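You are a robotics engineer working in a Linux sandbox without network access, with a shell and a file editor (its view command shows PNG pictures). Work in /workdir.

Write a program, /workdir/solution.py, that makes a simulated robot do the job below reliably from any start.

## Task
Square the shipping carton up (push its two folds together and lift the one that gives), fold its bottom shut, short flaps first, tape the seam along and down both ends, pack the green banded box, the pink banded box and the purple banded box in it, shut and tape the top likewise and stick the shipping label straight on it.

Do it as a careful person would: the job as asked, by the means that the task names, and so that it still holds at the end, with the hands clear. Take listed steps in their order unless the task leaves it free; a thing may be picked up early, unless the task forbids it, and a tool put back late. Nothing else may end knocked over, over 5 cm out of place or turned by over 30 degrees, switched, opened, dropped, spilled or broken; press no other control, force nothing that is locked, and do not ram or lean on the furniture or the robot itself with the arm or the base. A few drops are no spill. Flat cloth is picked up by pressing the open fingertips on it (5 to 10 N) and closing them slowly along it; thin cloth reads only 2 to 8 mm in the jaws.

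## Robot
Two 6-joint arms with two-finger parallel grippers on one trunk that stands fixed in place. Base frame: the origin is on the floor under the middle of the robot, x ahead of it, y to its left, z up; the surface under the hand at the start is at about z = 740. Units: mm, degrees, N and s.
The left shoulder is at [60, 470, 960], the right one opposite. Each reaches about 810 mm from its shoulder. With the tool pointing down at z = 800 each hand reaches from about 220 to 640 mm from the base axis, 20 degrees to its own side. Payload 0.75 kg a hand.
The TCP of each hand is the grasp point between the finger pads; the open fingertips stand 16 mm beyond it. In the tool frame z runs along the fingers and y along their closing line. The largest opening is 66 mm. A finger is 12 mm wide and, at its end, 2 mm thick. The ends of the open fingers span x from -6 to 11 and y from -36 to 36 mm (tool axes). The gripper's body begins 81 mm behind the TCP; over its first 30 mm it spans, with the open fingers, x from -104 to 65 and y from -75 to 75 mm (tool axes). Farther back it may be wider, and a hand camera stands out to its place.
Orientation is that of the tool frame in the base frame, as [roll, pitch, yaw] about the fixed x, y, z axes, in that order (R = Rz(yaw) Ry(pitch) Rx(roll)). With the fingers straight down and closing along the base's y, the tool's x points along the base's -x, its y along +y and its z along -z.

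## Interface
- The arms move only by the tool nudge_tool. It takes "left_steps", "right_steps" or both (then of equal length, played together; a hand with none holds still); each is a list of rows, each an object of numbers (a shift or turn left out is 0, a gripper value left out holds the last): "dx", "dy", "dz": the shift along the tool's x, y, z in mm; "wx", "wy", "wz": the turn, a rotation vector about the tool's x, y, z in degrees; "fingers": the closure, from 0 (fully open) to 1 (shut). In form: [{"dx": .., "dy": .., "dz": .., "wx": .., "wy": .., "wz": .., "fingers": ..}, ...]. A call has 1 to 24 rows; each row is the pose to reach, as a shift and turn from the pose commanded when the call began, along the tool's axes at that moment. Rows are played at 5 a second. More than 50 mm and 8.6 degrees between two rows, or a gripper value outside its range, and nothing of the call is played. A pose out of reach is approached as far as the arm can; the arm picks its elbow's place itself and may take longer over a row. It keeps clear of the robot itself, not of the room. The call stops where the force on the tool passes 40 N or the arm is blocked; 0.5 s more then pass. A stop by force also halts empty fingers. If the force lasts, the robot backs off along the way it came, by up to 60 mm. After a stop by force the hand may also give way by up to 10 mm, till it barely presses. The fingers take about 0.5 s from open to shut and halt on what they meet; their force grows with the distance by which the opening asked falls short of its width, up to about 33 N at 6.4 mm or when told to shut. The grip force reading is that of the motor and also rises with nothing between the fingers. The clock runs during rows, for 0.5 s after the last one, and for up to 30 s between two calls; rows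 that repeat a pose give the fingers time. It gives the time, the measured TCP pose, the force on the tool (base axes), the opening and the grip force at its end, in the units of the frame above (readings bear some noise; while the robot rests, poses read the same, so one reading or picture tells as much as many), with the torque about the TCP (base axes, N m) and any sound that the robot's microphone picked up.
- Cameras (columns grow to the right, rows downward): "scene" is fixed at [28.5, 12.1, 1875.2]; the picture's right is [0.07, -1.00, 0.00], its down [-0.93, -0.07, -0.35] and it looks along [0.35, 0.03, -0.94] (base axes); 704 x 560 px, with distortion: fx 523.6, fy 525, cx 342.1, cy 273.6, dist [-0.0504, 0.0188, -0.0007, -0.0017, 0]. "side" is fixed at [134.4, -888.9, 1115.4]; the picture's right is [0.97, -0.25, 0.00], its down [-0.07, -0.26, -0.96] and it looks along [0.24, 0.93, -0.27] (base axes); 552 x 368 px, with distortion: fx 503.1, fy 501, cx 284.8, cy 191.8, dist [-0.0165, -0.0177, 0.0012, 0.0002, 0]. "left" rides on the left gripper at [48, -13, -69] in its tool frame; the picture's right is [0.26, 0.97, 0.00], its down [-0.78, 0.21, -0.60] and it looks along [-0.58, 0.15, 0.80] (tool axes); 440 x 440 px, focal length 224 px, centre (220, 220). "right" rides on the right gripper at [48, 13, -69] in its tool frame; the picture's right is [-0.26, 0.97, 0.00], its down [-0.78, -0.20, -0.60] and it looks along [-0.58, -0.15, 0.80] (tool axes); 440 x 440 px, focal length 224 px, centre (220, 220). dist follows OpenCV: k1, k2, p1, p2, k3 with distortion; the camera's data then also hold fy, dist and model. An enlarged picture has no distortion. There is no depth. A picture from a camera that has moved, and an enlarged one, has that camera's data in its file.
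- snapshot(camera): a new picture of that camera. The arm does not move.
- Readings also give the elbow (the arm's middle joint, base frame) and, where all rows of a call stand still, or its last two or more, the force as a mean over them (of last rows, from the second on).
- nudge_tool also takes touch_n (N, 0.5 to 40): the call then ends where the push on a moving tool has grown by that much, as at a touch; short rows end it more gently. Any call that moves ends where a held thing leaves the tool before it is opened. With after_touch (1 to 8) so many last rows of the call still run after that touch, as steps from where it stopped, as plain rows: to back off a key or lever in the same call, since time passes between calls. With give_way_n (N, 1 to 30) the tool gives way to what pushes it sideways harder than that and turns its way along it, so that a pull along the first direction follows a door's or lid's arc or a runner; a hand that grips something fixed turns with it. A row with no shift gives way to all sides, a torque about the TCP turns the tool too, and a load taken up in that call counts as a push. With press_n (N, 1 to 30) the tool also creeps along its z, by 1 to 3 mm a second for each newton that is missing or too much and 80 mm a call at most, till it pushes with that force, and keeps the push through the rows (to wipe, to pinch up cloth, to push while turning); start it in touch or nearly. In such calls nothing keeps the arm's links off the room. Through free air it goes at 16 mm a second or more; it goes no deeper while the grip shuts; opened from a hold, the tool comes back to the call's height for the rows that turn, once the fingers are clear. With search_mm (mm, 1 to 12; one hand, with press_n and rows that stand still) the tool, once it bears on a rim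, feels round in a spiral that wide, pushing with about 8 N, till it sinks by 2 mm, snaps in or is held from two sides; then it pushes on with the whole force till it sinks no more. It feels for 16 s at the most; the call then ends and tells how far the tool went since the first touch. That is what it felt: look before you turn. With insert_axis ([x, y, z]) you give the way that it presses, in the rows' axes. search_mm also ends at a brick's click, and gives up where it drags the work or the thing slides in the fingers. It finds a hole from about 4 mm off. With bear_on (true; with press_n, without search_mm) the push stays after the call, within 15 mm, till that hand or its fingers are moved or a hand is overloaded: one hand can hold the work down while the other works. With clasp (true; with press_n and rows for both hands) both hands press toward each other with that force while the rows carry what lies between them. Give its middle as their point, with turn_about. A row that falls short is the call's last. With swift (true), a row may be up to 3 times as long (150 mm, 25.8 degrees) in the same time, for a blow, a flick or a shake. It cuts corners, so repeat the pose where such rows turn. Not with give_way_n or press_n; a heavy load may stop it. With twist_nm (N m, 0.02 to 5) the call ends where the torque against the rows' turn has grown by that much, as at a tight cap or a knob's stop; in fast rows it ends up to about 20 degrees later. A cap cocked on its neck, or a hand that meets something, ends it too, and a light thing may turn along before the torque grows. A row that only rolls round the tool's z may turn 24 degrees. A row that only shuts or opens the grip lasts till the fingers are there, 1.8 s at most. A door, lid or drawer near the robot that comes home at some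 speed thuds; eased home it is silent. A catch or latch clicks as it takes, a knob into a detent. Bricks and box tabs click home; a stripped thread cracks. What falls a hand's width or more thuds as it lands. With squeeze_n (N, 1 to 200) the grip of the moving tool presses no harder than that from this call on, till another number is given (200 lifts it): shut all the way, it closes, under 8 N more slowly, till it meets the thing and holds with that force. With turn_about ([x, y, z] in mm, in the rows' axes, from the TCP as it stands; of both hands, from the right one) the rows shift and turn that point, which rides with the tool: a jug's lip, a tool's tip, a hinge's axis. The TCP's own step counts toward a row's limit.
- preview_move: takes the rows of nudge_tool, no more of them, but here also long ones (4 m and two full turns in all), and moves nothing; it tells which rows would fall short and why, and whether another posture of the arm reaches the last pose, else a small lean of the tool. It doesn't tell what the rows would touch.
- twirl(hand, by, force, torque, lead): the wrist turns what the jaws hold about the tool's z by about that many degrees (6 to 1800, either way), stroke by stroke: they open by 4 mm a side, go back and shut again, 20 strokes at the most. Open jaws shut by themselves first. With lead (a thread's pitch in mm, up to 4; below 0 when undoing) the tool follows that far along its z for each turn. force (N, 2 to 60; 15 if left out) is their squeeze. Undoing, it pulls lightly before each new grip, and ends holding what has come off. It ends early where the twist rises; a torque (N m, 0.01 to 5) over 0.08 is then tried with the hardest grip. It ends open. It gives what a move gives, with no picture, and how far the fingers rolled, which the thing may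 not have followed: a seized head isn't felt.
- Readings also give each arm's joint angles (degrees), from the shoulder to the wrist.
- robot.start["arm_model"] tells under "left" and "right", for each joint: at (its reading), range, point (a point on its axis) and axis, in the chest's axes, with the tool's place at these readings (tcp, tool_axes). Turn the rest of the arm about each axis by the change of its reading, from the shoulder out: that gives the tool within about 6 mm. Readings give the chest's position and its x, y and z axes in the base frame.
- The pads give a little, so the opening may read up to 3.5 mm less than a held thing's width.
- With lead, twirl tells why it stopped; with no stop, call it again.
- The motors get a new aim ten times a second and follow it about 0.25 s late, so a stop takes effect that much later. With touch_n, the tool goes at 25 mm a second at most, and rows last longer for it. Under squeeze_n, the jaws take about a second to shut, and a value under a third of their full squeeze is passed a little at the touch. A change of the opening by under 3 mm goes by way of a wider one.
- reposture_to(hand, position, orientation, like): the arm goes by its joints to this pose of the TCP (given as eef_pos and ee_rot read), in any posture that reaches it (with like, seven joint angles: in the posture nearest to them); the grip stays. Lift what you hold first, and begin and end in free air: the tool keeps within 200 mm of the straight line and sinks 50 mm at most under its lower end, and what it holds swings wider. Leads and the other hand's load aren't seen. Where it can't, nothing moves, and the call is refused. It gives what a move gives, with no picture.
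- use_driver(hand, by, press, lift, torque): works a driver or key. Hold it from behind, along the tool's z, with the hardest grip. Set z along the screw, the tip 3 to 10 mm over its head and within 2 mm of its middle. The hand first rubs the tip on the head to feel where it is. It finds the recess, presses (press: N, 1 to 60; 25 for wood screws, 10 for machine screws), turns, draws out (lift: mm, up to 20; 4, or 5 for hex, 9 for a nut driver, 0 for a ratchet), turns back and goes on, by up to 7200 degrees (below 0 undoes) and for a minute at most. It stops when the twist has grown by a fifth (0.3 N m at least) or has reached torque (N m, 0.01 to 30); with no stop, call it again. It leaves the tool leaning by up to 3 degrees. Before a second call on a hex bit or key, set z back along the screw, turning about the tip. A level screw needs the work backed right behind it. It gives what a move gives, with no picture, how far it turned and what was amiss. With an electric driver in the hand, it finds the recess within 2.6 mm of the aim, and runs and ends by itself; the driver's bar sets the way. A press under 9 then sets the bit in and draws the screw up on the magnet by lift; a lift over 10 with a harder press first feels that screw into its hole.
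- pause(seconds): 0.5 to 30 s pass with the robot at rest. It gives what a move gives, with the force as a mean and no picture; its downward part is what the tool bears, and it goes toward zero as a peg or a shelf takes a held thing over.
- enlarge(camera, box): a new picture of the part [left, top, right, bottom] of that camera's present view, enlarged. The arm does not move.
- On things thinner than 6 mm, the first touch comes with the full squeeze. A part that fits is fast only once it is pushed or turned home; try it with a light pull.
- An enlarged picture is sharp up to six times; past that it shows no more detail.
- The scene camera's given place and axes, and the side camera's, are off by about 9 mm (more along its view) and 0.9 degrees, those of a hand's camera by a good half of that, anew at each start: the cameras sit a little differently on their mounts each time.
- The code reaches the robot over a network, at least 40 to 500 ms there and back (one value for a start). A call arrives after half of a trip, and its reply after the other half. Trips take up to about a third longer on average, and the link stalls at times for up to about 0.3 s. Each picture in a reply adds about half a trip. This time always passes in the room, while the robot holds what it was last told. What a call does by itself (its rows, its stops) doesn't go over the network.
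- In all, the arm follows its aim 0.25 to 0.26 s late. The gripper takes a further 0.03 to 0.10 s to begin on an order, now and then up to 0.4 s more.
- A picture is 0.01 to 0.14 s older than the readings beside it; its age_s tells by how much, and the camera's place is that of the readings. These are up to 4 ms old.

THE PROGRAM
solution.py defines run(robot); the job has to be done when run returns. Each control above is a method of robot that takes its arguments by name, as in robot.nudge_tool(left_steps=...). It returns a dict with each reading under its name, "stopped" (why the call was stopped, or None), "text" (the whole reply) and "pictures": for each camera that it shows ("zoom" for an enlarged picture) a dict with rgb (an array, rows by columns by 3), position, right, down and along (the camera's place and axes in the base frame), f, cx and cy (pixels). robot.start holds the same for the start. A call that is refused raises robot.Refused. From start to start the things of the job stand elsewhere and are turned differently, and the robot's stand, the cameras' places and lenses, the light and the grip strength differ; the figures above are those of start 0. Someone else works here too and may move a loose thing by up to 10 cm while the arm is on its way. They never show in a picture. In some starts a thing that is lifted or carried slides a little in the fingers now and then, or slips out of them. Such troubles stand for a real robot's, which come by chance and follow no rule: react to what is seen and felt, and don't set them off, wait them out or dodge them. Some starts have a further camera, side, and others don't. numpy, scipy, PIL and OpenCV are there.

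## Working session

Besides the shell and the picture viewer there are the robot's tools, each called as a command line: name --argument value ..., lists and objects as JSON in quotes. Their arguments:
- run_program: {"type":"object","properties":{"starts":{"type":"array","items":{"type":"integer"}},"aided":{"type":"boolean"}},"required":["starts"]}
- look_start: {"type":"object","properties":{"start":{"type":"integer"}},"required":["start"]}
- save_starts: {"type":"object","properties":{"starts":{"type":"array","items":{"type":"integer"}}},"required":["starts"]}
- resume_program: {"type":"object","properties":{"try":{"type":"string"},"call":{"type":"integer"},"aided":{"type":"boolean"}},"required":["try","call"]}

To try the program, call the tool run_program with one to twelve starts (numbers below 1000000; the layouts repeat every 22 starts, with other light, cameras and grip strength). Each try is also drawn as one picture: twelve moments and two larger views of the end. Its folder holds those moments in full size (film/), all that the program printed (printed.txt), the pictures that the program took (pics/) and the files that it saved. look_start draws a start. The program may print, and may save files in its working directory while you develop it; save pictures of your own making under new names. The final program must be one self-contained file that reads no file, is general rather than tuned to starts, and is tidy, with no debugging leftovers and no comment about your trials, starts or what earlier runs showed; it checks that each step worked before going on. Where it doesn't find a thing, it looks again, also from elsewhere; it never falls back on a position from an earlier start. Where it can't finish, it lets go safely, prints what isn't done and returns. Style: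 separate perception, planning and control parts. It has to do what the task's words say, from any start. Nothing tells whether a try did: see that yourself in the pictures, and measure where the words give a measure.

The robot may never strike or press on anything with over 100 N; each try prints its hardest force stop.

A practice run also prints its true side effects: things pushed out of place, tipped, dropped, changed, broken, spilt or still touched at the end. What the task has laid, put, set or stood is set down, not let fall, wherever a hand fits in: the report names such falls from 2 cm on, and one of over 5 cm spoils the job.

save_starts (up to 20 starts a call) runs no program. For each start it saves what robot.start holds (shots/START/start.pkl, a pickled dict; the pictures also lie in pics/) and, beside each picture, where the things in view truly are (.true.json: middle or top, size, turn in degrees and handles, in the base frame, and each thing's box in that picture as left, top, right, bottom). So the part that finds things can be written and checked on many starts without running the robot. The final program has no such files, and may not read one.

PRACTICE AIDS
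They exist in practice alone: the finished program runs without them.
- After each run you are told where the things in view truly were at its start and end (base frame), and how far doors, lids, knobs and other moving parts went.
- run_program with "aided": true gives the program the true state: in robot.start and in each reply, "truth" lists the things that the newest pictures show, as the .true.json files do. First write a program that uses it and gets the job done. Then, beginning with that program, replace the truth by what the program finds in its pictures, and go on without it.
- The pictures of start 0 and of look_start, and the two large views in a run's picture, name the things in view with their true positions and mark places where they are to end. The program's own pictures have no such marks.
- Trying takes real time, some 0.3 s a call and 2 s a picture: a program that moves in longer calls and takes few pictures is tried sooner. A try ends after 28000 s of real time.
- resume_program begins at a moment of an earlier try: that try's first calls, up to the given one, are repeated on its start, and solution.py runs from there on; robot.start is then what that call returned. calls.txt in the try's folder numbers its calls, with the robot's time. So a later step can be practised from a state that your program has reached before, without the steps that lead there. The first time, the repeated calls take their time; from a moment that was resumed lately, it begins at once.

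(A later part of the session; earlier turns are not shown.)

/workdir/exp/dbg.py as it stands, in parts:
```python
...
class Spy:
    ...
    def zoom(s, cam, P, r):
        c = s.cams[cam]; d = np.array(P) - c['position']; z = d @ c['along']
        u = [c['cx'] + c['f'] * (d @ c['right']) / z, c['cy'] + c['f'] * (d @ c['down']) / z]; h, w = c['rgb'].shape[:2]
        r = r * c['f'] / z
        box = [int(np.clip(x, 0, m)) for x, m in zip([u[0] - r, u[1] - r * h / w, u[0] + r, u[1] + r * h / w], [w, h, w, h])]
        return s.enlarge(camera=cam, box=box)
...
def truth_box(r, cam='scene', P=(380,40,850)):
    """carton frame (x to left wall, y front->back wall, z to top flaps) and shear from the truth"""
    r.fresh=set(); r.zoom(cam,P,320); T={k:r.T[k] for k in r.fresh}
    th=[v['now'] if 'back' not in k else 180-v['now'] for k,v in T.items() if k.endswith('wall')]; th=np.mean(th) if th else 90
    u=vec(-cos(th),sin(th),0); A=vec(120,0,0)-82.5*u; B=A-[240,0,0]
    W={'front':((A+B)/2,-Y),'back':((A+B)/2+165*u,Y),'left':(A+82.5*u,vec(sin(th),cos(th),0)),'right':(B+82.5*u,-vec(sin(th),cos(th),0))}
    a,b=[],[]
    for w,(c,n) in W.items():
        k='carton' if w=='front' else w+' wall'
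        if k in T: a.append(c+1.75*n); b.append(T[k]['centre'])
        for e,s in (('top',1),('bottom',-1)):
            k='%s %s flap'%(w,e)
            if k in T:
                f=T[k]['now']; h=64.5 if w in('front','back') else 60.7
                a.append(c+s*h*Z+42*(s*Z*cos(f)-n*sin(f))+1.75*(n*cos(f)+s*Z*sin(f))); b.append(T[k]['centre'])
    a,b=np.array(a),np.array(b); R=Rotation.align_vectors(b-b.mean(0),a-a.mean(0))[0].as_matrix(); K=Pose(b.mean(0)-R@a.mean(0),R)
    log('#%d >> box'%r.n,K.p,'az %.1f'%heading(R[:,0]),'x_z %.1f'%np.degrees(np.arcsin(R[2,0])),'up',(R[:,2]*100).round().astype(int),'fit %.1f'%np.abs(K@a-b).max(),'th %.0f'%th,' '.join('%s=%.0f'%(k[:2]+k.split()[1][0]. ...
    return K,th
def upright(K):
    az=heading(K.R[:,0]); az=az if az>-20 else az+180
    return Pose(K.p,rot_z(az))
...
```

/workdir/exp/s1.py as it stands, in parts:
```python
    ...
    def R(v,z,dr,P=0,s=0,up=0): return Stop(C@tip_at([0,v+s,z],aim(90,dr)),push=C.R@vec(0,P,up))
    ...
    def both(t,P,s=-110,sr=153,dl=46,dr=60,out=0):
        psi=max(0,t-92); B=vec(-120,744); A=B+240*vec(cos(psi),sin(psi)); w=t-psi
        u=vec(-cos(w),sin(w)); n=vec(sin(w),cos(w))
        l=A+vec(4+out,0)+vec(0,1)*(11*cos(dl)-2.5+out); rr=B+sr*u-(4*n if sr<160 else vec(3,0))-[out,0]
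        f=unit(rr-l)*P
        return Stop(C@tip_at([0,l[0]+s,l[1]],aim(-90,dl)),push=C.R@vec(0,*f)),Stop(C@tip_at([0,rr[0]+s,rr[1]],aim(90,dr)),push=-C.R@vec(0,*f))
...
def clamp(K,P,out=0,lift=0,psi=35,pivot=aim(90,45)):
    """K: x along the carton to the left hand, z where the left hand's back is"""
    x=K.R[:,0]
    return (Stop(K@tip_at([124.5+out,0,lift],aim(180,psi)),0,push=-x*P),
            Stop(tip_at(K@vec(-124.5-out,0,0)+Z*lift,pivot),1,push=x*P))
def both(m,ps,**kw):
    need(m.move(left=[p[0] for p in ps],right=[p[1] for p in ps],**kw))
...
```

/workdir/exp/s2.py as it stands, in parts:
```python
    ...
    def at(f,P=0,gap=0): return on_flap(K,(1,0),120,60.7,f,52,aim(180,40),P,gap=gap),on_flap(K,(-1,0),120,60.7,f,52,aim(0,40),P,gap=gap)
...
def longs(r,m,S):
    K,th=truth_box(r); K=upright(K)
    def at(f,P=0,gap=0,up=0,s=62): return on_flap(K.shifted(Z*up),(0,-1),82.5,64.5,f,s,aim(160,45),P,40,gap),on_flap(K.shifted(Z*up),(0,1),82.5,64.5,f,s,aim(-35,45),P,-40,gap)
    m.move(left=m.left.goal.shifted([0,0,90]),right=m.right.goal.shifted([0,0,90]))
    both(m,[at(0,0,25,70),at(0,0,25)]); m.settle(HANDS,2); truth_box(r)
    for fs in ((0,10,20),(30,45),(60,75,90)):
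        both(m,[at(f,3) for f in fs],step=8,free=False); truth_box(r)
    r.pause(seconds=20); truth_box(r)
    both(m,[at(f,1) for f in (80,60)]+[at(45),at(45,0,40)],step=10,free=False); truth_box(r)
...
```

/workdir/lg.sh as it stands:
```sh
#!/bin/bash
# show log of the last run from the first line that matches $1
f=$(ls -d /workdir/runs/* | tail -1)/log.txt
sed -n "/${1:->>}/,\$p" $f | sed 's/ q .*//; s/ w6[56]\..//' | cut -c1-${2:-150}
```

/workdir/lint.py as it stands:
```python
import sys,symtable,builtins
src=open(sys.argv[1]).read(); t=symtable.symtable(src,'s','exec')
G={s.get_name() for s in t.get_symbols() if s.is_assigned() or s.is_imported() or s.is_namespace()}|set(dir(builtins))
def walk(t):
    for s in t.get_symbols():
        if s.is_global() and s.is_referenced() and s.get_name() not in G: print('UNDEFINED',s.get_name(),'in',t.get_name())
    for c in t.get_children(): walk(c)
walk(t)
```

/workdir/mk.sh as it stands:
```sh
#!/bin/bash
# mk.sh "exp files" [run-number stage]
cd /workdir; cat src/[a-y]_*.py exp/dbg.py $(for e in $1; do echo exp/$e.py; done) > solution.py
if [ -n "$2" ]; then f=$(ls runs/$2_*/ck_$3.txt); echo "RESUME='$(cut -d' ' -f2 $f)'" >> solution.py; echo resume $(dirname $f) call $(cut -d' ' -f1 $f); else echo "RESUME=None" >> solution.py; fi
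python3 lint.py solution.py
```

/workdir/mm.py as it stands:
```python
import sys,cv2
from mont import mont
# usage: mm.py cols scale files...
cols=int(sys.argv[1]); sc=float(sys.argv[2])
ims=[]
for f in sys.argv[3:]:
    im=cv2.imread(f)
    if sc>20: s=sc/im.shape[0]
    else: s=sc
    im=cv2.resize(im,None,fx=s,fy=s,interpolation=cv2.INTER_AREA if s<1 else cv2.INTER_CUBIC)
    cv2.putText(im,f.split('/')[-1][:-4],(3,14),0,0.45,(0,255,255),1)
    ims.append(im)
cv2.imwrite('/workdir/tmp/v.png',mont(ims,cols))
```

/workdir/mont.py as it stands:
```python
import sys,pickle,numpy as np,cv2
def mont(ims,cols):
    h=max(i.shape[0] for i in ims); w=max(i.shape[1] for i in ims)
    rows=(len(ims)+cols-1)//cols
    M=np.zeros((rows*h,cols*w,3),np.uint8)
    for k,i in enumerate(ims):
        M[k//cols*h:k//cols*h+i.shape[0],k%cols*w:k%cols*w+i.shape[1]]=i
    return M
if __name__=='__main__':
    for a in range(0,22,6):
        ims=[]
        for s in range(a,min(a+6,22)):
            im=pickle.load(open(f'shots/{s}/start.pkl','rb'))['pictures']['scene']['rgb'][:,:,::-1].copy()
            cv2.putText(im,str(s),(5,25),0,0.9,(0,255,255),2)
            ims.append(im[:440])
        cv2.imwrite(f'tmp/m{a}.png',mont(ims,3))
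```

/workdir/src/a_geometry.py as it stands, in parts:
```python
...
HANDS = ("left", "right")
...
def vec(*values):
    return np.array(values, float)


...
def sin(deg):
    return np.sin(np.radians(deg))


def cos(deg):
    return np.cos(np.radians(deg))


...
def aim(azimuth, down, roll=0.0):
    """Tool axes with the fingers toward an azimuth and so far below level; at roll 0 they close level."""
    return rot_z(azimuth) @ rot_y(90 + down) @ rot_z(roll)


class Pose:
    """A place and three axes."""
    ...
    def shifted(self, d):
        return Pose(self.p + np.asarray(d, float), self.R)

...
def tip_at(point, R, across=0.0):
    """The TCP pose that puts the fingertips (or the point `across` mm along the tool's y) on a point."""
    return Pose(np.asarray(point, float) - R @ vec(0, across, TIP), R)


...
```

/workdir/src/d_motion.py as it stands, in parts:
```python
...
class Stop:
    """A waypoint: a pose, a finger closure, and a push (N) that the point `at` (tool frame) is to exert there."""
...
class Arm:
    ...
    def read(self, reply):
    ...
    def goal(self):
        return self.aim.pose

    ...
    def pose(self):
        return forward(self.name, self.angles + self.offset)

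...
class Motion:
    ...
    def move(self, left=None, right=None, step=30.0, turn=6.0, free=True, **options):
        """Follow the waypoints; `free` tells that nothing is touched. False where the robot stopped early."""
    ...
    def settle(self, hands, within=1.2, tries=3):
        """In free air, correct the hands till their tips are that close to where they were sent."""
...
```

View /workdir/tmp/v.png

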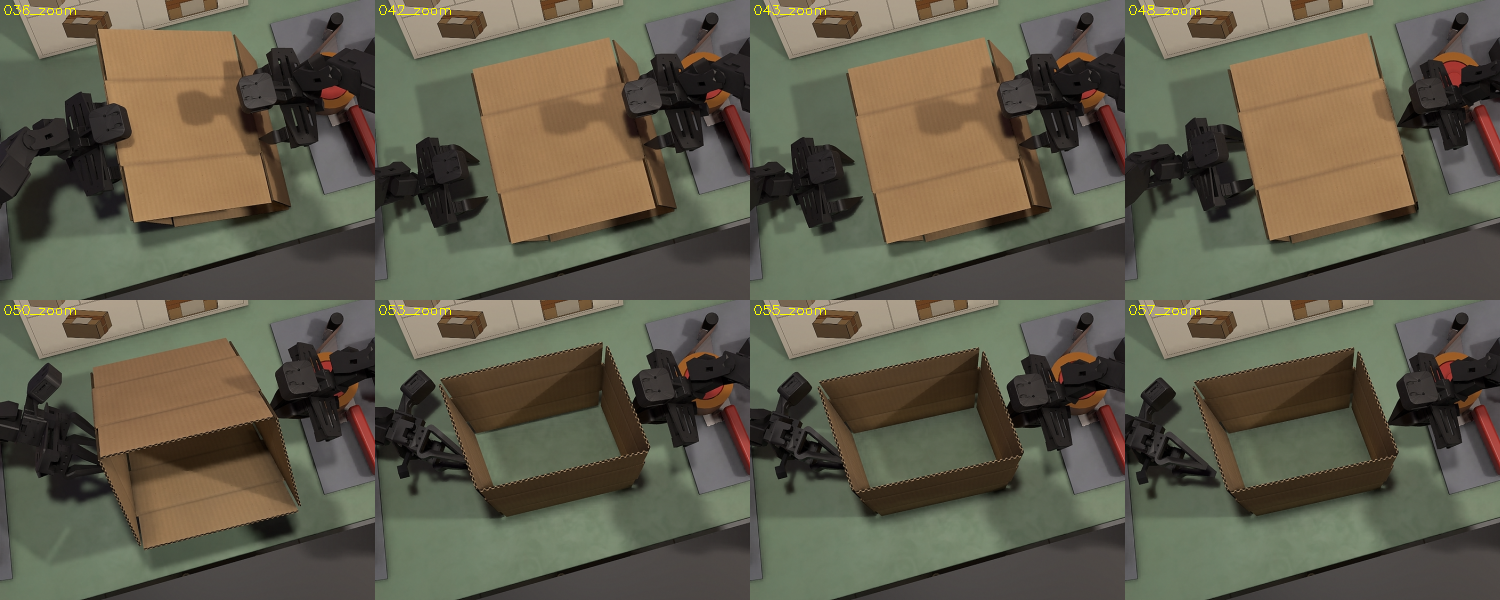

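```bash
cd /workdir && python3 - <<'E'
p='/workdir/exp/dbg.py'; s=open(p).read()
s=s.replace("        c = s.cams[cam]; d =","        if cam not in s.cams: s.snapshot(camera=cam)\n        c = s.cams[cam]; d =")
open(p,'w').write(s)
E
cat > pv.sh <<'E'
#!/bin/bash
# pv.sh cols height 'sed range' [glob] : montage of the last run's pictures
cd /workdir; rm -f tmp/v.png; R=$(ls -d runs/* | tail -1)/pics; python3 mm.py $1 $2 $(ls $R/${4:-*zoom}.png | sed -n "$3")
E
chmod +x pv.sh; ./mk.sh "s1 s2" 024 stand
```

```text
resume runs/024_start14 call 45
```

resume_program --try "024_start14" --call 45 --aided true

```text
start 14: the program ran to its end; ended at 140 s after 17 calls; force stops 0; side effects: none; picture: runs/026_start14/film.png
truly, at the start (base frame, mm): shipping carton middle [378.0, 113.0, 742.0], turned -90.0 degrees; green banded box middle [517.0, 448.0, 800.0], turned 81.0 degrees; shipping carton inside top [319.0, 113.0, 826.0], turned -90.0 degrees; pink banded box middle [418.0, 461.0, 800.0], turned 83.0 degrees; purple banded box middle [319.0, 473.0, 800.0], turned 85.0 degrees; shipping label middle [413.0, -417.0, 821.0], turned -90.0 degrees; shipping carton back bottom flap middle [271.0, -52.0, 751.0], turned to 0.0 degrees (shut 90.0, open 0.0); shipping carton back wall middle [378.0, -52.0, 751.0], turned to 178.0 degrees (shut 90.0, open 0.0); shipping carton right bottom flap middle [275.0, -90.0, 745.0], turned to -0.0 degrees (shut 90.0, open 0.0); shipping carton front bottom flap middle [271.0, 113.0, 742.0], turned to 0.0 degrees (shut 90.0, open 0.0); goods board middle [418.0, 461.0, 743.0], turned 83.0 degrees; shipping carton left bottom flap middle [275.0, 151.0, 749.0], turned to 0.0 degrees (shut 90.0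, open 0.0); shipping carton right wall middle [378.0, -90.0, 745.0], turned to 2.0 degrees (shut 90.0, open 0.0); shipping carton left wall middle [378.0, 150.0, 749.0], turned to 2.0 degrees (shut 90.0, open 0.0); shipping carton back top flap middle [485.0, -52.0, 751.0], turned to 0.0 degrees (shut 90.0, open 0.0); shipping carton front top flap middle [485.0, 113.0, 742.0], turned to 0.0 degrees (shut 90.0, open 0.0)
truly, at the end (base frame, mm): shipping carton middle [310.0, 44.0, 888.0], turned -93.0 degrees; green banded box middle [517.0, 448.0, 800.0], turned 81.0 degrees; shipping carton inside top [394.0, 40.0, 947.0], turned -93.0 degrees; pink banded box middle [418.0, 461.0, 800.0], turned 83.0 degrees; purple banded box middle [319.0, 473.0, 800.0], turned 85.0 degrees; shipping label middle [413.0, -417.0, 821.0], turned -90.0 degrees; shipping carton left bottom flap middle [399.0, 126.0, 966.0], turned to 65.3 degrees (shut 90.0, open 0.0); shipping carton right bottom flap middle [390.0, -42.0, 967.0], turned to 63.9 degrees (shut 90.0, open 0.0); shipping carton front bottom flap middle [310.0, 44.0, 995.0], turned to 0.1 degrees (shut 90.0, open 0.0); shipping carton left wall middle [400.0, 164.0, 888.0], turned to 91.3 degrees (shut 90.0, open 0.0); shipping carton back bottom flap middle [479.0, 41.0, 995.0], turned to 0.0 degrees (shut 90.0, open 0.0); shipping carton right wall middle [389.0, -79.0, 888.0], turned to 91.3 degrees (shut 90.0, open 0.0); shipping carton back wall middle [479.0, 41.0, 888.0], turned to 88.7 degrees (shut 90.0, open 0.0); shipping carton left top flap middle [400.0, 164.0, 785.0], turned to -0.0 degrees (shut 90.0, open 0.0); shipping carton right top flap middle [389.0, -79.0, 785.0], turned to -0.0 degrees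 (shut 90.0, open 0.0); red tape gun middle [411.0, -275.0, 775.0], turned 5.0 degrees
truly, parts that move: shipping carton back bottom flap turns from 90 (shut) to 0 (open) degrees: 0 at the start, 0 to 0 on the way, 0 at the end; shipping carton back wall turns from 90 (shut) to 0 (open) degrees: 178 at the start, 87 to 178 on the way, 88.7 at the end; shipping carton right bottom flap turns from 90 (shut) to 0 (open) degrees: -0 at the start, -0 to 107 on the way, 63.9 at the end; shipping carton front bottom flap turns from 90 (shut) to 0 (open) degrees: 0 at the start, 0 to 0.1 on the way, 0.1 at the end; shipping carton left bottom flap turns from 90 (shut) to 0 (open) degrees: 0 at the start, 0 to 109.2 on the way, 65.3 at the end; shipping carton right wall turns from 90 (shut) to 0 (open) degrees: 2 at the start, 2 to 93 on the way, 91.3 at the end; shipping carton left wall turns from 90 (shut) to 0 (open) degrees: 2 at the start, 2 to 93 on the way, 91.3 at the end; shipping carton back top flap turns from 90 (shut) to 0 (open) degrees: 0 at the start, 0 to 0 on the way, 0 at the end
TROUBLE the left arm cannot reach [ 499.  103. 1096.]
```

```bash
cd /workdir && ./lg.sh '>>' 150; ./pv.sh 5 250 '2,3p;5p;7,13p'
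```

```text
>> ==== shorts
#47 >> box [388.3  40.9 888. ] az 86.8 x_z 0.1 up [   0    0 -100] fit 0.6 th 93 frB=0 leB=0 riB=-0 baT=0 leT=0 riT=-0
  #48 t96 l tip 397 191 1001 err -0.3 1.1 -2.5 r0.4 F 10 -3 -1 w0.0
  #48 t96 r tip 380 -109 1001 err 0.7 -0.8 -0.9 r0.3 F 0 2 -7 w0.0
  #49 t97 l tip 397 191 1001 err -2.1 1.0 -0.2 r0.6 F 1 0 -6 w0.0
  #50 t98 l tip 397 191 1001 err -0.5 -0.7 0.0 r0.8 F -8 2 -1 w0.0
  #51 t101 l tip 393 119 979 err 6.7 5.9 3.7 r1.3 F -3 7 6 w0.0
  #51 t101 r tip 384 -37 979 err 4.9 -3.7 1.9 r0.9 F -9 -12 3 w0.0
#52 >> box [394.9  41.6 887.6] az 86.8 x_z -0.0 up [   0    0 -100] fit 1.4 th 92 baB=0 frB=0 leB=54 riB=58 frT=-0 leT=0 riT=-0
  #53 t103 l tip 392 109 943 err 1.0 -0.2 0.4 r0.6 F 2 -1 7 w0.0
  #53 t103 r tip 385 -27 943 err 1.9 -0.5 4.6 r0.7 F 4 2 7 w0.0
#54 >> box [395.2  42.5 887.7] az 87.4 x_z 0.0 up [   0    0 -100] fit 2.6 th 91 baB=0 frB=0 leB=105 riB=102 frT=0 leT=0 riT=-0
#56 >> box [394.9  42.4 887.7] az 87.5 x_z 0.0 up [   0    0 -100] fit 2.2 th 91 baB=0 frB=0 leB=109 riB=107 frT=0 leT=0 riT=-0
  #57 t128 l tip 397 196 1001 err -0.6 2.0 -2.0 r0.4 F 10 -3 -1 w0.0
  #57 t128 r tip 380 -114 1001 err -0.9 -1.2 0.0 r0.3 F 10 7 -1 w0.0
#58 >> box [394.5  42.5 887.7] az 87.5 x_z 0.0 up [   0    0 -100] fit 1.5 th 91 baB=0 frB=0 leB=65 riB=64 leT=-0 riT=-0
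#60 >> box [394.5  42.5 887.7] az 87.5 x_z 0.0 up [   0    0 -100] fit 1.5 th 91 baB=0 frB=0 leB=65 riB=64 leT=-0 riT=-0
>> checkpoint shorts 60
>> ==== longs
#61 >> box [394.5  42.5 887.7] az 87.5 x_z 0.0 up [   0    0 -100] fit 1.5 th 91 baB=0 frB=0 leB=65 riB=64 leT=-0 riT=-0
  #62 t140 l tip 397 196 1091 err -1.4 2.0 -1.8 r0.3 F 2 -1 -6 w0.0
  #62 t140 r tip 380 -114 1091 err -2.6 -3.3 -0.3 r0.3 F 0 1 -6 w0.0
>> TROUBLE the left arm cannot reach [ 499.  103. 1096.]
```

View /workdir/tmp/v.png

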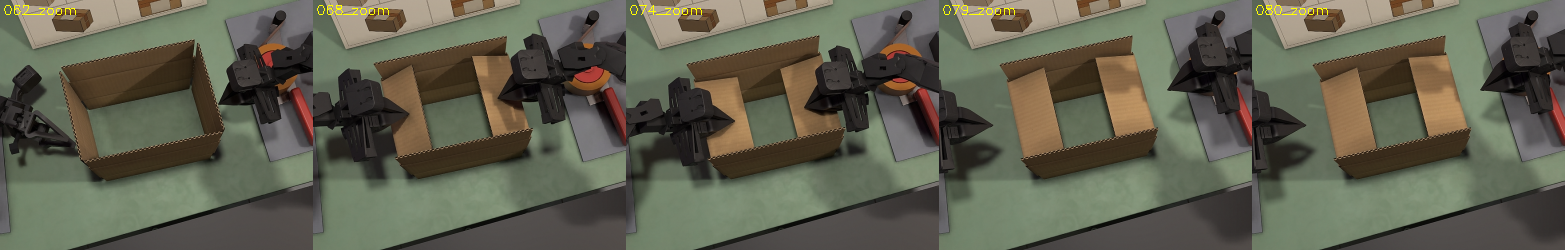

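```bash
cd /workdir && python3 - <<'E'
p='/workdir/exp/s2.py'; s=open(p).read()
s=s.replace("""    m.move(left=m.left.goal.shifted([0,0,90]),right=m.right.goal.shifted([0,0,90]))
    both(m,[at(0,0,25,70),at(0,0,25)])""","""    l,rr=at(0,0,25)
    both(m,[(Stop(l.pose.shifted(K.R[:,0]*110)),Stop(rr.pose.shifted(-K.R[:,0]*190))),(l,rr)])""").replace("aim(160,45)","aim(160,40)")
open(p,'w').write(s)
E
./mk.sh "s1 s2" 026 shorts
```

```text
resume runs/026_start14 call 60
```

resume_program --try "026_start14" --call 60 --aided true

```text
start 14: the program ran to its end; ended at 151 s after 12 calls; force stops 1, the hardest at 40 N; side effects: parcel back bottom is still touched; parcel front bottom is still touched; picture: runs/027_start14/film.png
truly, at the start (base frame, mm): shipping carton middle [378.0, 113.0, 742.0], turned -90.0 degrees; green banded box middle [517.0, 448.0, 800.0], turned 81.0 degrees; shipping carton inside top [319.0, 113.0, 826.0], turned -90.0 degrees; pink banded box middle [418.0, 461.0, 800.0], turned 83.0 degrees; purple banded box middle [319.0, 473.0, 800.0], turned 85.0 degrees; shipping label middle [413.0, -417.0, 821.0], turned -90.0 degrees; shipping carton back bottom flap middle [271.0, -52.0, 751.0], turned to 0.0 degrees (shut 90.0, open 0.0); shipping carton back wall middle [378.0, -52.0, 751.0], turned to 178.0 degrees (shut 90.0, open 0.0); shipping carton right bottom flap middle [275.0, -90.0, 745.0], turned to -0.0 degrees (shut 90.0, open 0.0); shipping carton front bottom flap middle [271.0, 113.0, 742.0], turned to 0.0 degrees (shut 90.0, open 0.0); goods board middle [418.0, 461.0, 743.0], turned 83.0 degrees; shipping carton left bottom flap middle [275.0, 151.0, 749.0], turned to 0.0 degrees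 (shut 90.0, open 0.0); shipping carton right wall middle [378.0, -90.0, 745.0], turned to 2.0 degrees (shut 90.0, open 0.0); shipping carton left wall middle [378.0, 150.0, 749.0], turned to 2.0 degrees (shut 90.0, open 0.0); shipping carton back top flap middle [485.0, -52.0, 751.0], turned to 0.0 degrees (shut 90.0, open 0.0); shipping carton front top flap middle [485.0, 113.0, 742.0], turned to 0.0 degrees (shut 90.0, open 0.0)
truly, at the end (base frame, mm): shipping carton middle [297.0, 72.0, 888.0], turned -86.0 degrees; green banded box middle [517.0, 448.0, 800.0], turned 81.0 degrees; shipping carton inside top [381.0, 78.0, 947.0], turned -86.0 degrees; pink banded box middle [418.0, 461.0, 800.0], turned 83.0 degrees; purple banded box middle [319.0, 473.0, 800.0], turned 85.0 degrees; shipping label middle [413.0, -417.0, 821.0], turned -90.0 degrees; shipping carton front bottom flap middle [299.0, 72.0, 994.0], turned to 3.1 degrees (shut 90.0, open 0.0); shipping carton back bottom flap middle [463.0, 81.0, 995.0], turned to 2.5 degrees (shut 90.0, open 0.0); shipping carton left bottom flap middle [375.0, 160.0, 967.0], turned to 64.8 degrees (shut 90.0, open 0.0); shipping carton back wall middle [465.0, 81.0, 888.0], turned to 90.9 degrees (shut 90.0, open 0.0); shipping carton right bottom flap middle [387.0, -8.0, 967.0], turned to 63.4 degrees (shut 90.0, open 0.0); shipping carton left wall middle [373.0, 198.0, 888.0], turned to 89.1 degrees (shut 90.0, open 0.0); shipping carton right wall middle [390.0, -45.0, 888.0], turned to 89.1 degrees (shut 90.0, open 0.0); shipping carton front top flap middle [296.0, 72.0, 781.0], turned to -0.6 degrees (shut 90.0, open 0.0); shipping carton back top flap middle [466.0, 81.0, 781.0], turned to -0.8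 degrees (shut 90.0, open 0.0); shipping carton left top flap middle [373.0, 198.0, 785.0], turned to -0.0 degrees (shut 90.0, open 0.0)
truly, parts that move: shipping carton back bottom flap turns from 90 (shut) to 0 (open) degrees: 0 at the start, 0 to 5.6 on the way, 2.5 at the end; shipping carton back wall turns from 90 (shut) to 0 (open) degrees: 178 at the start, 87 to 178 on the way, 90.9 at the end; shipping carton right bottom flap turns from 90 (shut) to 0 (open) degrees: -0 at the start, -0 to 106.3 on the way, 63.4 at the end; shipping carton front bottom flap turns from 90 (shut) to 0 (open) degrees: 0 at the start, 0 to 5.4 on the way, 3.1 at the end; shipping carton left bottom flap turns from 90 (shut) to 0 (open) degrees: 0 at the start, 0 to 108.7 on the way, 64.8 at the end; shipping carton right wall turns from 90 (shut) to 0 (open) degrees: 2 at the start, 2 to 93 on the way, 89.1 at the end; shipping carton left wall turns from 90 (shut) to 0 (open) degrees: 2 at the start, 2 to 93 on the way, 89.1 at the end; shipping carton back top flap turns from 90 (shut) to 0 (open) degrees: 0 at the start, -1.2 to 2.3 on the way, -0.8 at the end
TROUBLE stopped
```

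```bash
cd /workdir && ./lg.sh '>>' 150; ./pv.sh 5 250 '2,5p;7p'
```

```text
>> ==== longs
#62 >> box [394.9  42.5 887.6] az 86.7 x_z 0.0 up [   0    0 -100] fit 1.7 th 92 baB=0 frB=0 leB=65 riB=64 leT=-0 riT=-0
  #63 t142 l tip 510 76 1014 err 1.6 -3.1 0.0 r0.3 F -13 5 -2 w0.0
  #63 t142 r tip 284 89 1014 err 0.6 -2.0 2.8 r0.6 F -3 -12 -4 w0.0
  #64 t143 l tip 510 76 1014 err 6.9 -2.0 -5.1 r0.9 F 14 -6 1 w0.0
  #64 t143 r tip 284 89 1014 err 0.8 -0.5 0.8 r0.4 F -3 -14 -4 w0.0
  #65 t144 l tip 510 76 1014 err 7.3 -3.3 -9.7 r0.8 F 13 -6 -1 w0.0
  #66 t145 l tip 510 76 1014 err 5.3 -1.8 -9.3 r0.6 F 12 -6 -1 w0.0
#67 >> box [394.8  42.4 887.6] az 86.6 x_z 0.0 up [   0    0 -100] fit 1.7 th 92 baB=0 frB=0 leB=65 riB=64 baT=2 frT=1 leT=-0
  #68 t148 l tip 464 79 1012 err 13.7 9.6 -0.0 r2.4 F 25 -7 4 w0.0
  #68 t148 r tip 331 86 1012 err -17.3 10.0 2.6 r2.0 F -12 -14 0 w0.0
#69 >> box [391.7  52.7 889.3] az 90.6 x_z -0.8 up [   0   -1 -100] fit 1.5 th 90 baB=6 frB=5 leB=65 riB=64 baT=1 frT=4 leT=-0
  #70 t149 l tip 440 80 1000 err 30.1 22.6 14.1 r5.9 F 31 -7 12 w0.0
  #70 t149 r tip 355 85 1000 err -50.0 26.3 5.7 r5.1 F -20 -13 5 w0.0
#71 >> box [386.1  59.9 892.2] az 92.4 x_z -2.5 up [   1   -4 -100] fit 1.5 th 90 baB=6 frB=5 leB=65 riB=64 baT=-1 frT=10 leT=-0
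  #72 t151 l tip 418 81 958 err 53.4 31.1 58.6 r10.5 F -3 3 0 w0.0
  #72 t151 r tip 377 84 958 err -81.6 38.8 38.6 r8.8 F -4 -8 -4 w0.0
     !! ['stopped in row 7 (left hand): the force on the tool passed its limit at 40 N (the readings are from after the stop); the commanded pose is n
>> TROUBLE stopped
```

View /workdir/tmp/v.png

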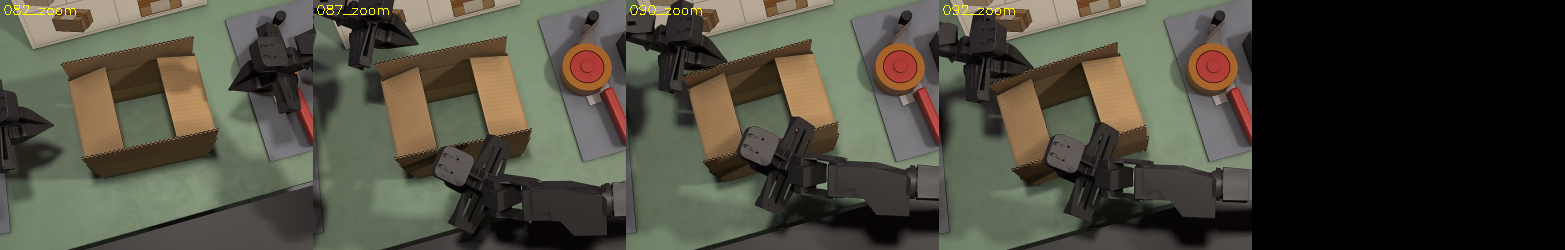

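```bash
cd /workdir
python3 - <<'E'
p='/workdir/exp/dbg.py'; s=open(p).read()
s=s.replace("+1.75*(n*cos(f)+s*Z*sin(f)))","+1.75*n)")
open(p,'w').write(s)
E
cat > exp/s2.py <<'E'
def on_flap(K,out,f,s,R,P=0,side=0,gap=0,fingers=1):
    """tip on a flap's outer face. out: outward unit vector in K"""
    half,h=(121.75,60.7) if out[0] else (84.25,64.5)
    o=vec(*out,0); n=o*cos(f)+Z*sin(f); p=o*half+Z*h+s*(Z*cos(f)-o*sin(f))+n*(3.75+gap)+side*np.cross(Z,o)
    return Stop(K@tip_at(p,R),fingers,push=-K.R@n*P)
def shorts(r,m,S):
    K,th=truth_box(r); K=upright(K)
    def at(f,P=0,gap=0,s=None):
        s=s or np.interp(f,[60,135],[60,34]); R=aim(-90,np.interp(f,[30,100],[65,80]))
        return on_flap(K,(1,0),f,s,R,P,-12,gap),on_flap(K,(-1,0),f,s,R,P,12,gap)
    m.move(left=m.left.goal.shifted([0,50,60]),right=m.right.goal.shifted([0,-50,60]))
    both(m,[at(0,0,75),at(0,0,32)]); m.settle(HANDS,2)
    both(m,[at(f,2) for f in range(0,61,15)],step=8,free=False); truth_box(r)
    both(m,[at(f,3) for f in (75,90,105,120,135)],step=8,free=False); truth_box(r)
    r.pause(seconds=22); truth_box(r)
    both(m,[at(f,1,s=34) for f in (120,100)]+[at(70,s=50),at(25,0,30)],step=10,free=False); truth_box(r)
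def longs(r,m,S):
    K,th=truth_box(r); K=upright(K)
    def at(f,P=0,gap=0,s=62): return on_flap(K,(0,-1),f,s,aim(160,40),P,15,gap),on_flap(K,(0,1),f,s,aim(-35,45),P,-15,gap)
    l,rr=at(0,0,30); x=K.R[:,0]; y=K.R[:,1]
    both(m,[(Stop(Pose(l.pose.p+x*190+y*100,l.pose.R)),Stop(rr.pose.shifted(-x*210-y*100))),(Stop(l.pose.shifted(x*150)),Stop(rr.pose.shifted(-x*190))),(l,rr)]); m.settle(HANDS,2); truth_box(r)
    for fs in ((0,10,20),(30,45),(60,75,90)):
        both(m,[at(f,3) for f in fs],step=8,free=False); truth_box(r)
    r.pause(seconds=20); truth_box(r)
    both(m,[at(f,1) for f in (80,60)]+[at(45),at(45,0,30)],step=10,free=False); truth_box(r)
STAGES=[square,stand,shorts,longs]
E
./mk.sh "s1 s2" 024 stand
```

```text
resume runs/024_start14 call 45
```

resume_program --try "024_start14" --call 45 --aided true

```text
start 14: the program ran to its end; ended at 133 s after 15 calls; force stops 0; side effects: none; picture: runs/028_start14/film.png
truly, at the start (base frame, mm): shipping carton middle [378.0, 113.0, 742.0], turned -90.0 degrees; green banded box middle [517.0, 448.0, 800.0], turned 81.0 degrees; shipping carton inside top [319.0, 113.0, 826.0], turned -90.0 degrees; pink banded box middle [418.0, 461.0, 800.0], turned 83.0 degrees; purple banded box middle [319.0, 473.0, 800.0], turned 85.0 degrees; shipping label middle [413.0, -417.0, 821.0], turned -90.0 degrees; shipping carton back bottom flap middle [271.0, -52.0, 751.0], turned to 0.0 degrees (shut 90.0, open 0.0); shipping carton back wall middle [378.0, -52.0, 751.0], turned to 178.0 degrees (shut 90.0, open 0.0); shipping carton right bottom flap middle [275.0, -90.0, 745.0], turned to -0.0 degrees (shut 90.0, open 0.0); shipping carton front bottom flap middle [271.0,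 113.0, 742.0], turned to 0.0 degrees (shut 90.0, open 0.0); goods board middle [418.0, 461.0, 743.0], turned 83.0 degrees; shipping carton left bottom flap middle [275.0, 151.0, 749.0], turned to 0.0 degrees (shut 90.0, open 0.0); shipping carton right wall middle [378.0, -90.0, 745.0], turned to 2.0 degrees (shut 90.0, open 0.0); shipping carton left wall middle [378.0, 150.0, 749.0], turned to 2.0 degrees (shut 90.0, open 0.0); shipping carton back top flap middle [485.0, -52.0, 751.0], turned to 0.0 degrees (shut 90.0, open 0.0); shipping carton front top flap middle [485.0, 113.0, 742.0], turned to 0.0 degrees (shut 90.0, open 0.0)
truly, at the end (base frame, mm): shipping carton middle [307.0, 49.0, 888.0], turned -93.0 degrees; green banded box middle [517.0, 448.0, 800.0], turned 81.0 degrees; shipping carton inside top [391.0, 44.0, 947.0], turned -93.0 degrees; pink banded box middle [418.0, 461.0, 800.0], turned 83.0 degrees; purple banded box middle [319.0, 473.0, 800.0], turned 85.0 degrees; shipping label middle [413.0, -417.0, 821.0], turned -90.0 degrees; shipping carton left bottom flap middle [395.0, 124.0, 958.0], turned to 77.9 degrees (shut 90.0, open 0.0); shipping carton right bottom flap middle [387.0, -37.0, 956.0], turned to 80.7 degrees (shut 90.0, open 0.0); shipping carton left wall middle [398.0, 165.0, 888.0], turned to 89.4 degrees (shut 90.0, open 0.0); shipping carton right wall middle [384.0, -79.0, 888.0], turned to 89.4 degrees (shut 90.0, open 0.0); shipping carton back bottom flap middle [475.0, 37.0, 995.0], turned to 0.0 degrees (shut 90.0, open 0.0); shipping carton front bottom flap middle [307.0, 49.0, 995.0], turned to 0.1 degrees (shut 90.0, open 0.0); shipping carton back wall middle [475.0, 37.0, 888.0], turned to 90.6 degrees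 (shut 90.0, open 0.0); shipping carton right top flap middle [384.0, -79.0, 785.0], turned to -0.0 degrees (shut 90.0, open 0.0); shipping carton left top flap middle [398.0, 165.0, 785.0], turned to -0.0 degrees (shut 90.0, open 0.0); shipping carton back top flap middle [474.0, 37.0, 781.0], turned to 1.5 degrees (shut 90.0, open 0.0)
truly, parts that move: shipping carton back bottom flap turns from 90 (shut) to 0 (open) degrees: 0 at the start, 0 to 0 on the way, 0 at the end; shipping carton back wall turns from 90 (shut) to 0 (open) degrees: 178 at the start, 87 to 178 on the way, 90.6 at the end; shipping carton right bottom flap turns from 90 (shut) to 0 (open) degrees: -0 at the start, -0 to 133.1 on the way, 80.7 at the end; shipping carton front bottom flap turns from 90 (shut) to 0 (open) degrees: 0 at the start, 0 to 0.1 on the way, 0.1 at the end; shipping carton left bottom flap turns from 90 (shut) to 0 (open) degrees: 0 at the start, 0 to 128.7 on the way, 77.9 at the end; shipping carton right wall turns from 90 (shut) to 0 (open) degrees: 2 at the start, 2 to 93 on the way, 89.4 at the end; shipping carton left wall turns from 90 (shut) to 0 (open) degrees: 2 at the start, 2 to 93 on the way, 89.4 at the end; shipping carton back top flap turns from 90 (shut) to 0 (open) degrees: 0 at the start, -1.1 to 1.8 on the way, 1.5 at the end
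TROUBLE the left arm cannot reach [ 515.   62. 1025.]
```

```bash
cd /workdir && ./lg.sh '>>' 150; ./pv.sh 5 250 '2,3p;5p;7,13p'
```

```text
>> ==== shorts
#47 >> box [388.3  40.9 888. ] az 86.8 x_z 0.1 up [   0    0 -100] fit 0.6 th 93 frB=0 leB=0 riB=-0 baT=0 leT=0 riT=-0
  #48 t94 l tip 385 240 949 err -0.6 1.1 -0.1 r0.5 F 10 -2 -7
  #48 t94 r tip 385 -160 949 err -1.4 -0.2 -2.7 r0.5 F 9 6 -2 w0.0
  #49 t99 l tip 409 198 1009 err -2.8 0.2 -2.2 r0.4 F -6 7 -3 w0.0
  #49 t99 r tip 392 -117 1009 err 2.8 -2.1 5.0 r1.2 F -6 -10 -5 w0.0
  #50 t100 l tip 409 198 1009 err -1.6 -1.2 0.5 r0.3 F -6 7 -4 w0.0
  #50 t100 r tip 392 -117 1009 err 1.7 -0.2 2.6 r0.4 F -4 -7 -1 w0.0
  #51 t101 l tip 409 198 1009 err 1.7 0.3 -0.7 r0.7 F 8 -7 1 w0.0
  #51 t101 r tip 392 -117 1009 err 0.9 1.3 -0.4 r0.6 F 2 2 6 w0.0
  #52 t104 l tip 404 112 982 err 4.9 7.4 0.6 r0.5 F -6 13 1 w0.0
  #52 t104 r tip 396 -31 982 err 3.5 -3.0 2.4 r0.5 F -10 -19 -2 w0.0
#53 >> box [393.4  43.6 888. ] az 86.5 x_z 0.0 up [   0    0 -100] fit 0.7 th 90 baB=0 frB=0 leB=58 riB=58 baT=2 leT=0 riT=-0
  #54 t107 l tip 406 135 927 err -4.2 -3.9 -1.4 r0.7 F 9 -15 2 w0.0
  #54 t107 r tip 395 -55 927 err -4.1 5.2 -1.2 r0.7 F 11 20 2 w0.0
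#55 >> box [386.4  43.5 887.9] az 86.9 x_z 0.0 up [   0    0 -100] fit 0.5 th 89 baB=0 frB=0 leB=128 riB=133 baT=-1 leT=0 riT=-0
#57 >> box [387.3  43.6 887.8] az 86.9 x_z -0.0 up [   0    0 -100] fit 0.6 th 89 baB=0 frB=0 leB=129 riB=133 baT=-0 leT=0 riT=-0
  #58 t133 l tip 407 167 1017 err 0.1 -0.6 -1.2 r0.2 F 8 -10 2 w0.0
  #58 t133 r tip 393 -87 1017 err 2.9 -0.9 -0.3 r0.4 F 9 14 4 w0.0
#59 >> box [391.   43.  888.1] az 86.7 x_z -0.0 up [   0    0 -100] fit 0.6 th 89 baB=0 frB=0 leB=78 riB=81 baT=2 leT=-0 riT=-0
>> checkpoint shorts 59
>> ==== longs
#60 >> box [391.   43.  888.1] az 86.7 x_z -0.0 up [   0    0 -100] fit 0.6 th 89 baB=0 frB=0 leB=78 riB=81 baT=2 leT=-0 riT=-0
>> TROUBLE the left arm cannot reach [ 515.   62. 1025.]
```

View /workdir/tmp/v.png

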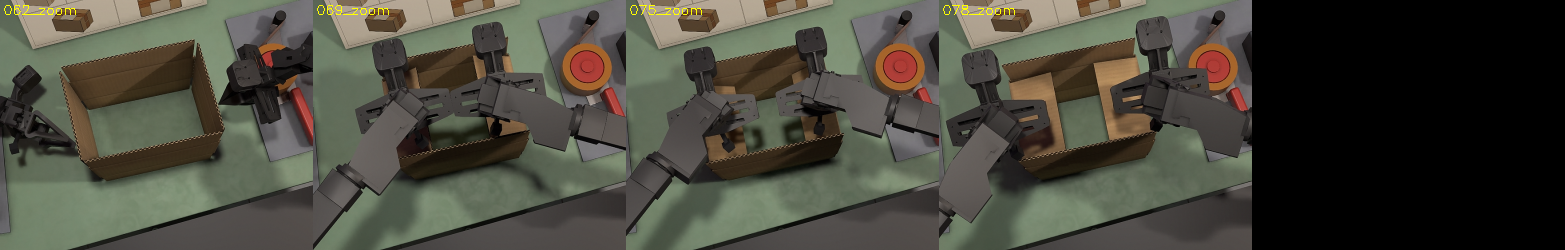

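```bash
cd /workdir && cat >> exp/s2.py <<'E'
def creep(r,m,S):
    K,th=truth_box(r); K=upright(K)
    def at(f,P=0,gap=0,s=None):
        s=s or np.interp(f,[60,135],[45,32]); R=aim(-90,np.interp(f,[30,100],[65,80]))
        return on_flap(K,(1,0),f,s,R,P,-12,gap),on_flap(K,(-1,0),f,s,R,P,12,gap)
    for top,n in ((135,2),(135,4),(150,1)):
        both(m,[at(f,3) for f in (60,90,105,120,top)],step=8,free=False)
        for k in range(n): r.pause(seconds=30)
        truth_box(r)
        both(m,[at(f,1,s=34) for f in (120,100)]+[at(70,s=45),at(45,0,10)],step=10,free=False); truth_box(r)
    r.pause(seconds=30);truth_box(r)
STAGES=[square,stand,shorts,creep]
E
./mk.sh "s1 s2" 028 shorts
```

```text
resume runs/028_start14 call 59
```

resume_program --try "028_start14" --call 59 --aided true

```text
start 14: the program ran to its end; ended at 397 s after 23 calls; force stops 0; side effects: none; picture: runs/029_start14/film.png
truly, at the start (base frame, mm): shipping carton middle [378.0, 113.0, 742.0], turned -90.0 degrees; green banded box middle [517.0, 448.0, 800.0], turned 81.0 degrees; shipping carton inside top [319.0, 113.0, 826.0], turned -90.0 degrees; pink banded box middle [418.0, 461.0, 800.0], turned 83.0 degrees; purple banded box middle [319.0, 473.0, 800.0], turned 85.0 degrees; shipping label middle [413.0, -417.0, 821.0], turned -90.0 degrees; shipping carton back bottom flap middle [271.0, -52.0, 751.0], turned to 0.0 degrees (shut 90.0, open 0.0); shipping carton back wall middle [378.0, -52.0, 751.0], turned to 178.0 degrees (shut 90.0, open 0.0); shipping carton right bottom flap middle [275.0, -90.0, 745.0], turned to -0.0 degrees (shut 90.0, open 0.0); shipping carton front bottom flap middle [271.0, 113.0, 742.0], turned to 0.0 degrees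 (shut 90.0, open 0.0); goods board middle [418.0, 461.0, 743.0], turned 83.0 degrees; shipping carton left bottom flap middle [275.0, 151.0, 749.0], turned to 0.0 degrees (shut 90.0, open 0.0); shipping carton right wall middle [378.0, -90.0, 745.0], turned to 2.0 degrees (shut 90.0, open 0.0); shipping carton left wall middle [378.0, 150.0, 749.0], turned to 2.0 degrees (shut 90.0, open 0.0); shipping carton back top flap middle [485.0, -52.0, 751.0], turned to 0.0 degrees (shut 90.0, open 0.0); shipping carton front top flap middle [485.0, 113.0, 742.0], turned to 0.0 degrees (shut 90.0, open 0.0)
truly, at the end (base frame, mm): shipping carton middle [310.0, 51.0, 888.0], turned -94.0 degrees; green banded box middle [517.0, 448.0, 800.0], turned 81.0 degrees; shipping carton inside top [394.0, 46.0, 947.0], turned -94.0 degrees; pink banded box middle [418.0, 461.0, 800.0], turned 83.0 degrees; purple banded box middle [319.0, 473.0, 800.0], turned 85.0 degrees; shipping label middle [413.0, -417.0, 821.0], turned -90.0 degrees; shipping carton left bottom flap middle [398.0, 124.0, 950.0], turned to 88.0 degrees (shut 90.0, open 0.0); shipping carton right bottom flap middle [390.0, -35.0, 948.0], turned to 90.4 degrees (shut 90.0, open 0.0); shipping carton right wall middle [387.0, -77.0, 888.0], turned to 89.0 degrees (shut 90.0, open 0.0); shipping carton left wall middle [402.0, 166.0, 888.0], turned to 89.0 degrees (shut 90.0, open 0.0); shipping carton back bottom flap middle [478.0, 38.0, 995.0], turned to 0.0 degrees (shut 90.0, open 0.0); shipping carton front bottom flap middle [310.0, 51.0, 995.0], turned to -0.2 degrees (shut 90.0, open 0.0); shipping carton back wall middle [478.0, 38.0, 888.0], turned to 91.0 degrees (shut 90.0, open 0.0); shipping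 carton right top flap middle [386.0, -77.0, 785.0], turned to -0.0 degrees (shut 90.0, open 0.0); shipping carton left top flap middle [402.0, 166.0, 785.0], turned to -0.0 degrees (shut 90.0, open 0.0); shipping carton back top flap middle [477.0, 38.0, 781.0], turned to 0.9 degrees (shut 90.0, open 0.0)
truly, parts that move: shipping carton back bottom flap turns from 90 (shut) to 0 (open) degrees: 0 at the start, 0 to 0 on the way, 0 at the end; shipping carton back wall turns from 90 (shut) to 0 (open) degrees: 178 at the start, 87 to 178 on the way, 91 at the end; shipping carton right bottom flap turns from 90 (shut) to 0 (open) degrees: -0 at the start, -0 to 148.3 on the way, 90.4 at the end; shipping carton front bottom flap turns from 90 (shut) to 0 (open) degrees: 0 at the start, -0.2 to 0.1 on the way, -0.2 at the end; shipping carton left bottom flap turns from 90 (shut) to 0 (open) degrees: 0 at the start, 0 to 144.6 on the way, 88 at the end; shipping carton right wall turns from 90 (shut) to 0 (open) degrees: 2 at the start, 2 to 93 on the way, 89 at the end; shipping carton left wall turns from 90 (shut) to 0 (open) degrees: 2 at the start, 2 to 93 on the way, 89 at the end; shipping carton back top flap turns from 90 (shut) to 0 (open) degrees: 0 at the start, -1.1 to 2 on the way, 0.9 at the end
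```

```bash
cd /workdir && ./lg.sh '>>' 150 | grep '>>'
```

```text
>> ==== creep
#61 >> box [391.5  43.5 888.1] az 86.6 x_z 0.0 up [   0    0 -100] fit 0.6 th 90 baB=0 frB=0 leB=78 riB=80 baT=2 leT=-0 riT=-0
#65 >> box [391.3  43.8 888. ] az 86.5 x_z -0.0 up [   0    0 -100] fit 0.7 th 89 baB=0 frB=0 leB=128 riB=131 baT=1 leT=-0 riT=-0
#67 >> box [393.3  43.8 888. ] az 86.5 x_z -0.0 up [   0    0 -100] fit 0.6 th 89 baB=0 frB=0 leB=79 riB=82 baT=2 leT=-0 riT=-0
#73 >> box [393.2  44.1 888. ] az 86.6 x_z 0.0 up [   0    0 -100] fit 0.6 th 89 baB=0 frB=0 leB=130 riB=130 baT=1 leT=-0 riT=-0
#75 >> box [394.7  44.5 888. ] az 86.5 x_z -0.0 up [   0    0 -100] fit 0.6 th 89 baB=0 frB=0 leB=81 riB=82 baT=2 leT=-0 riT=-0
#78 >> box [393.5  44.5 888. ] az 86.5 x_z 0.0 up [   0    0 -100] fit 0.5 th 89 baB=0 frB=-0 leB=145 riB=148 baT=0 leT=-0 riT=-0
#80 >> box [394.1  44.5 887.9] az 86.5 x_z 0.0 up [   0    0 -100] fit 0.6 th 89 baB=0 frB=-0 leB=88 riB=90 baT=1 leT=-0 riT=-0
#82 >> box [394.1  44.5 887.9] az 86.5 x_z 0.0 up [   0    0 -100] fit 0.6 th 89 baB=0 frB=-0 leB=88 riB=90 baT=1 leT=-0 riT=-0
>> checkpoint creep 82
```

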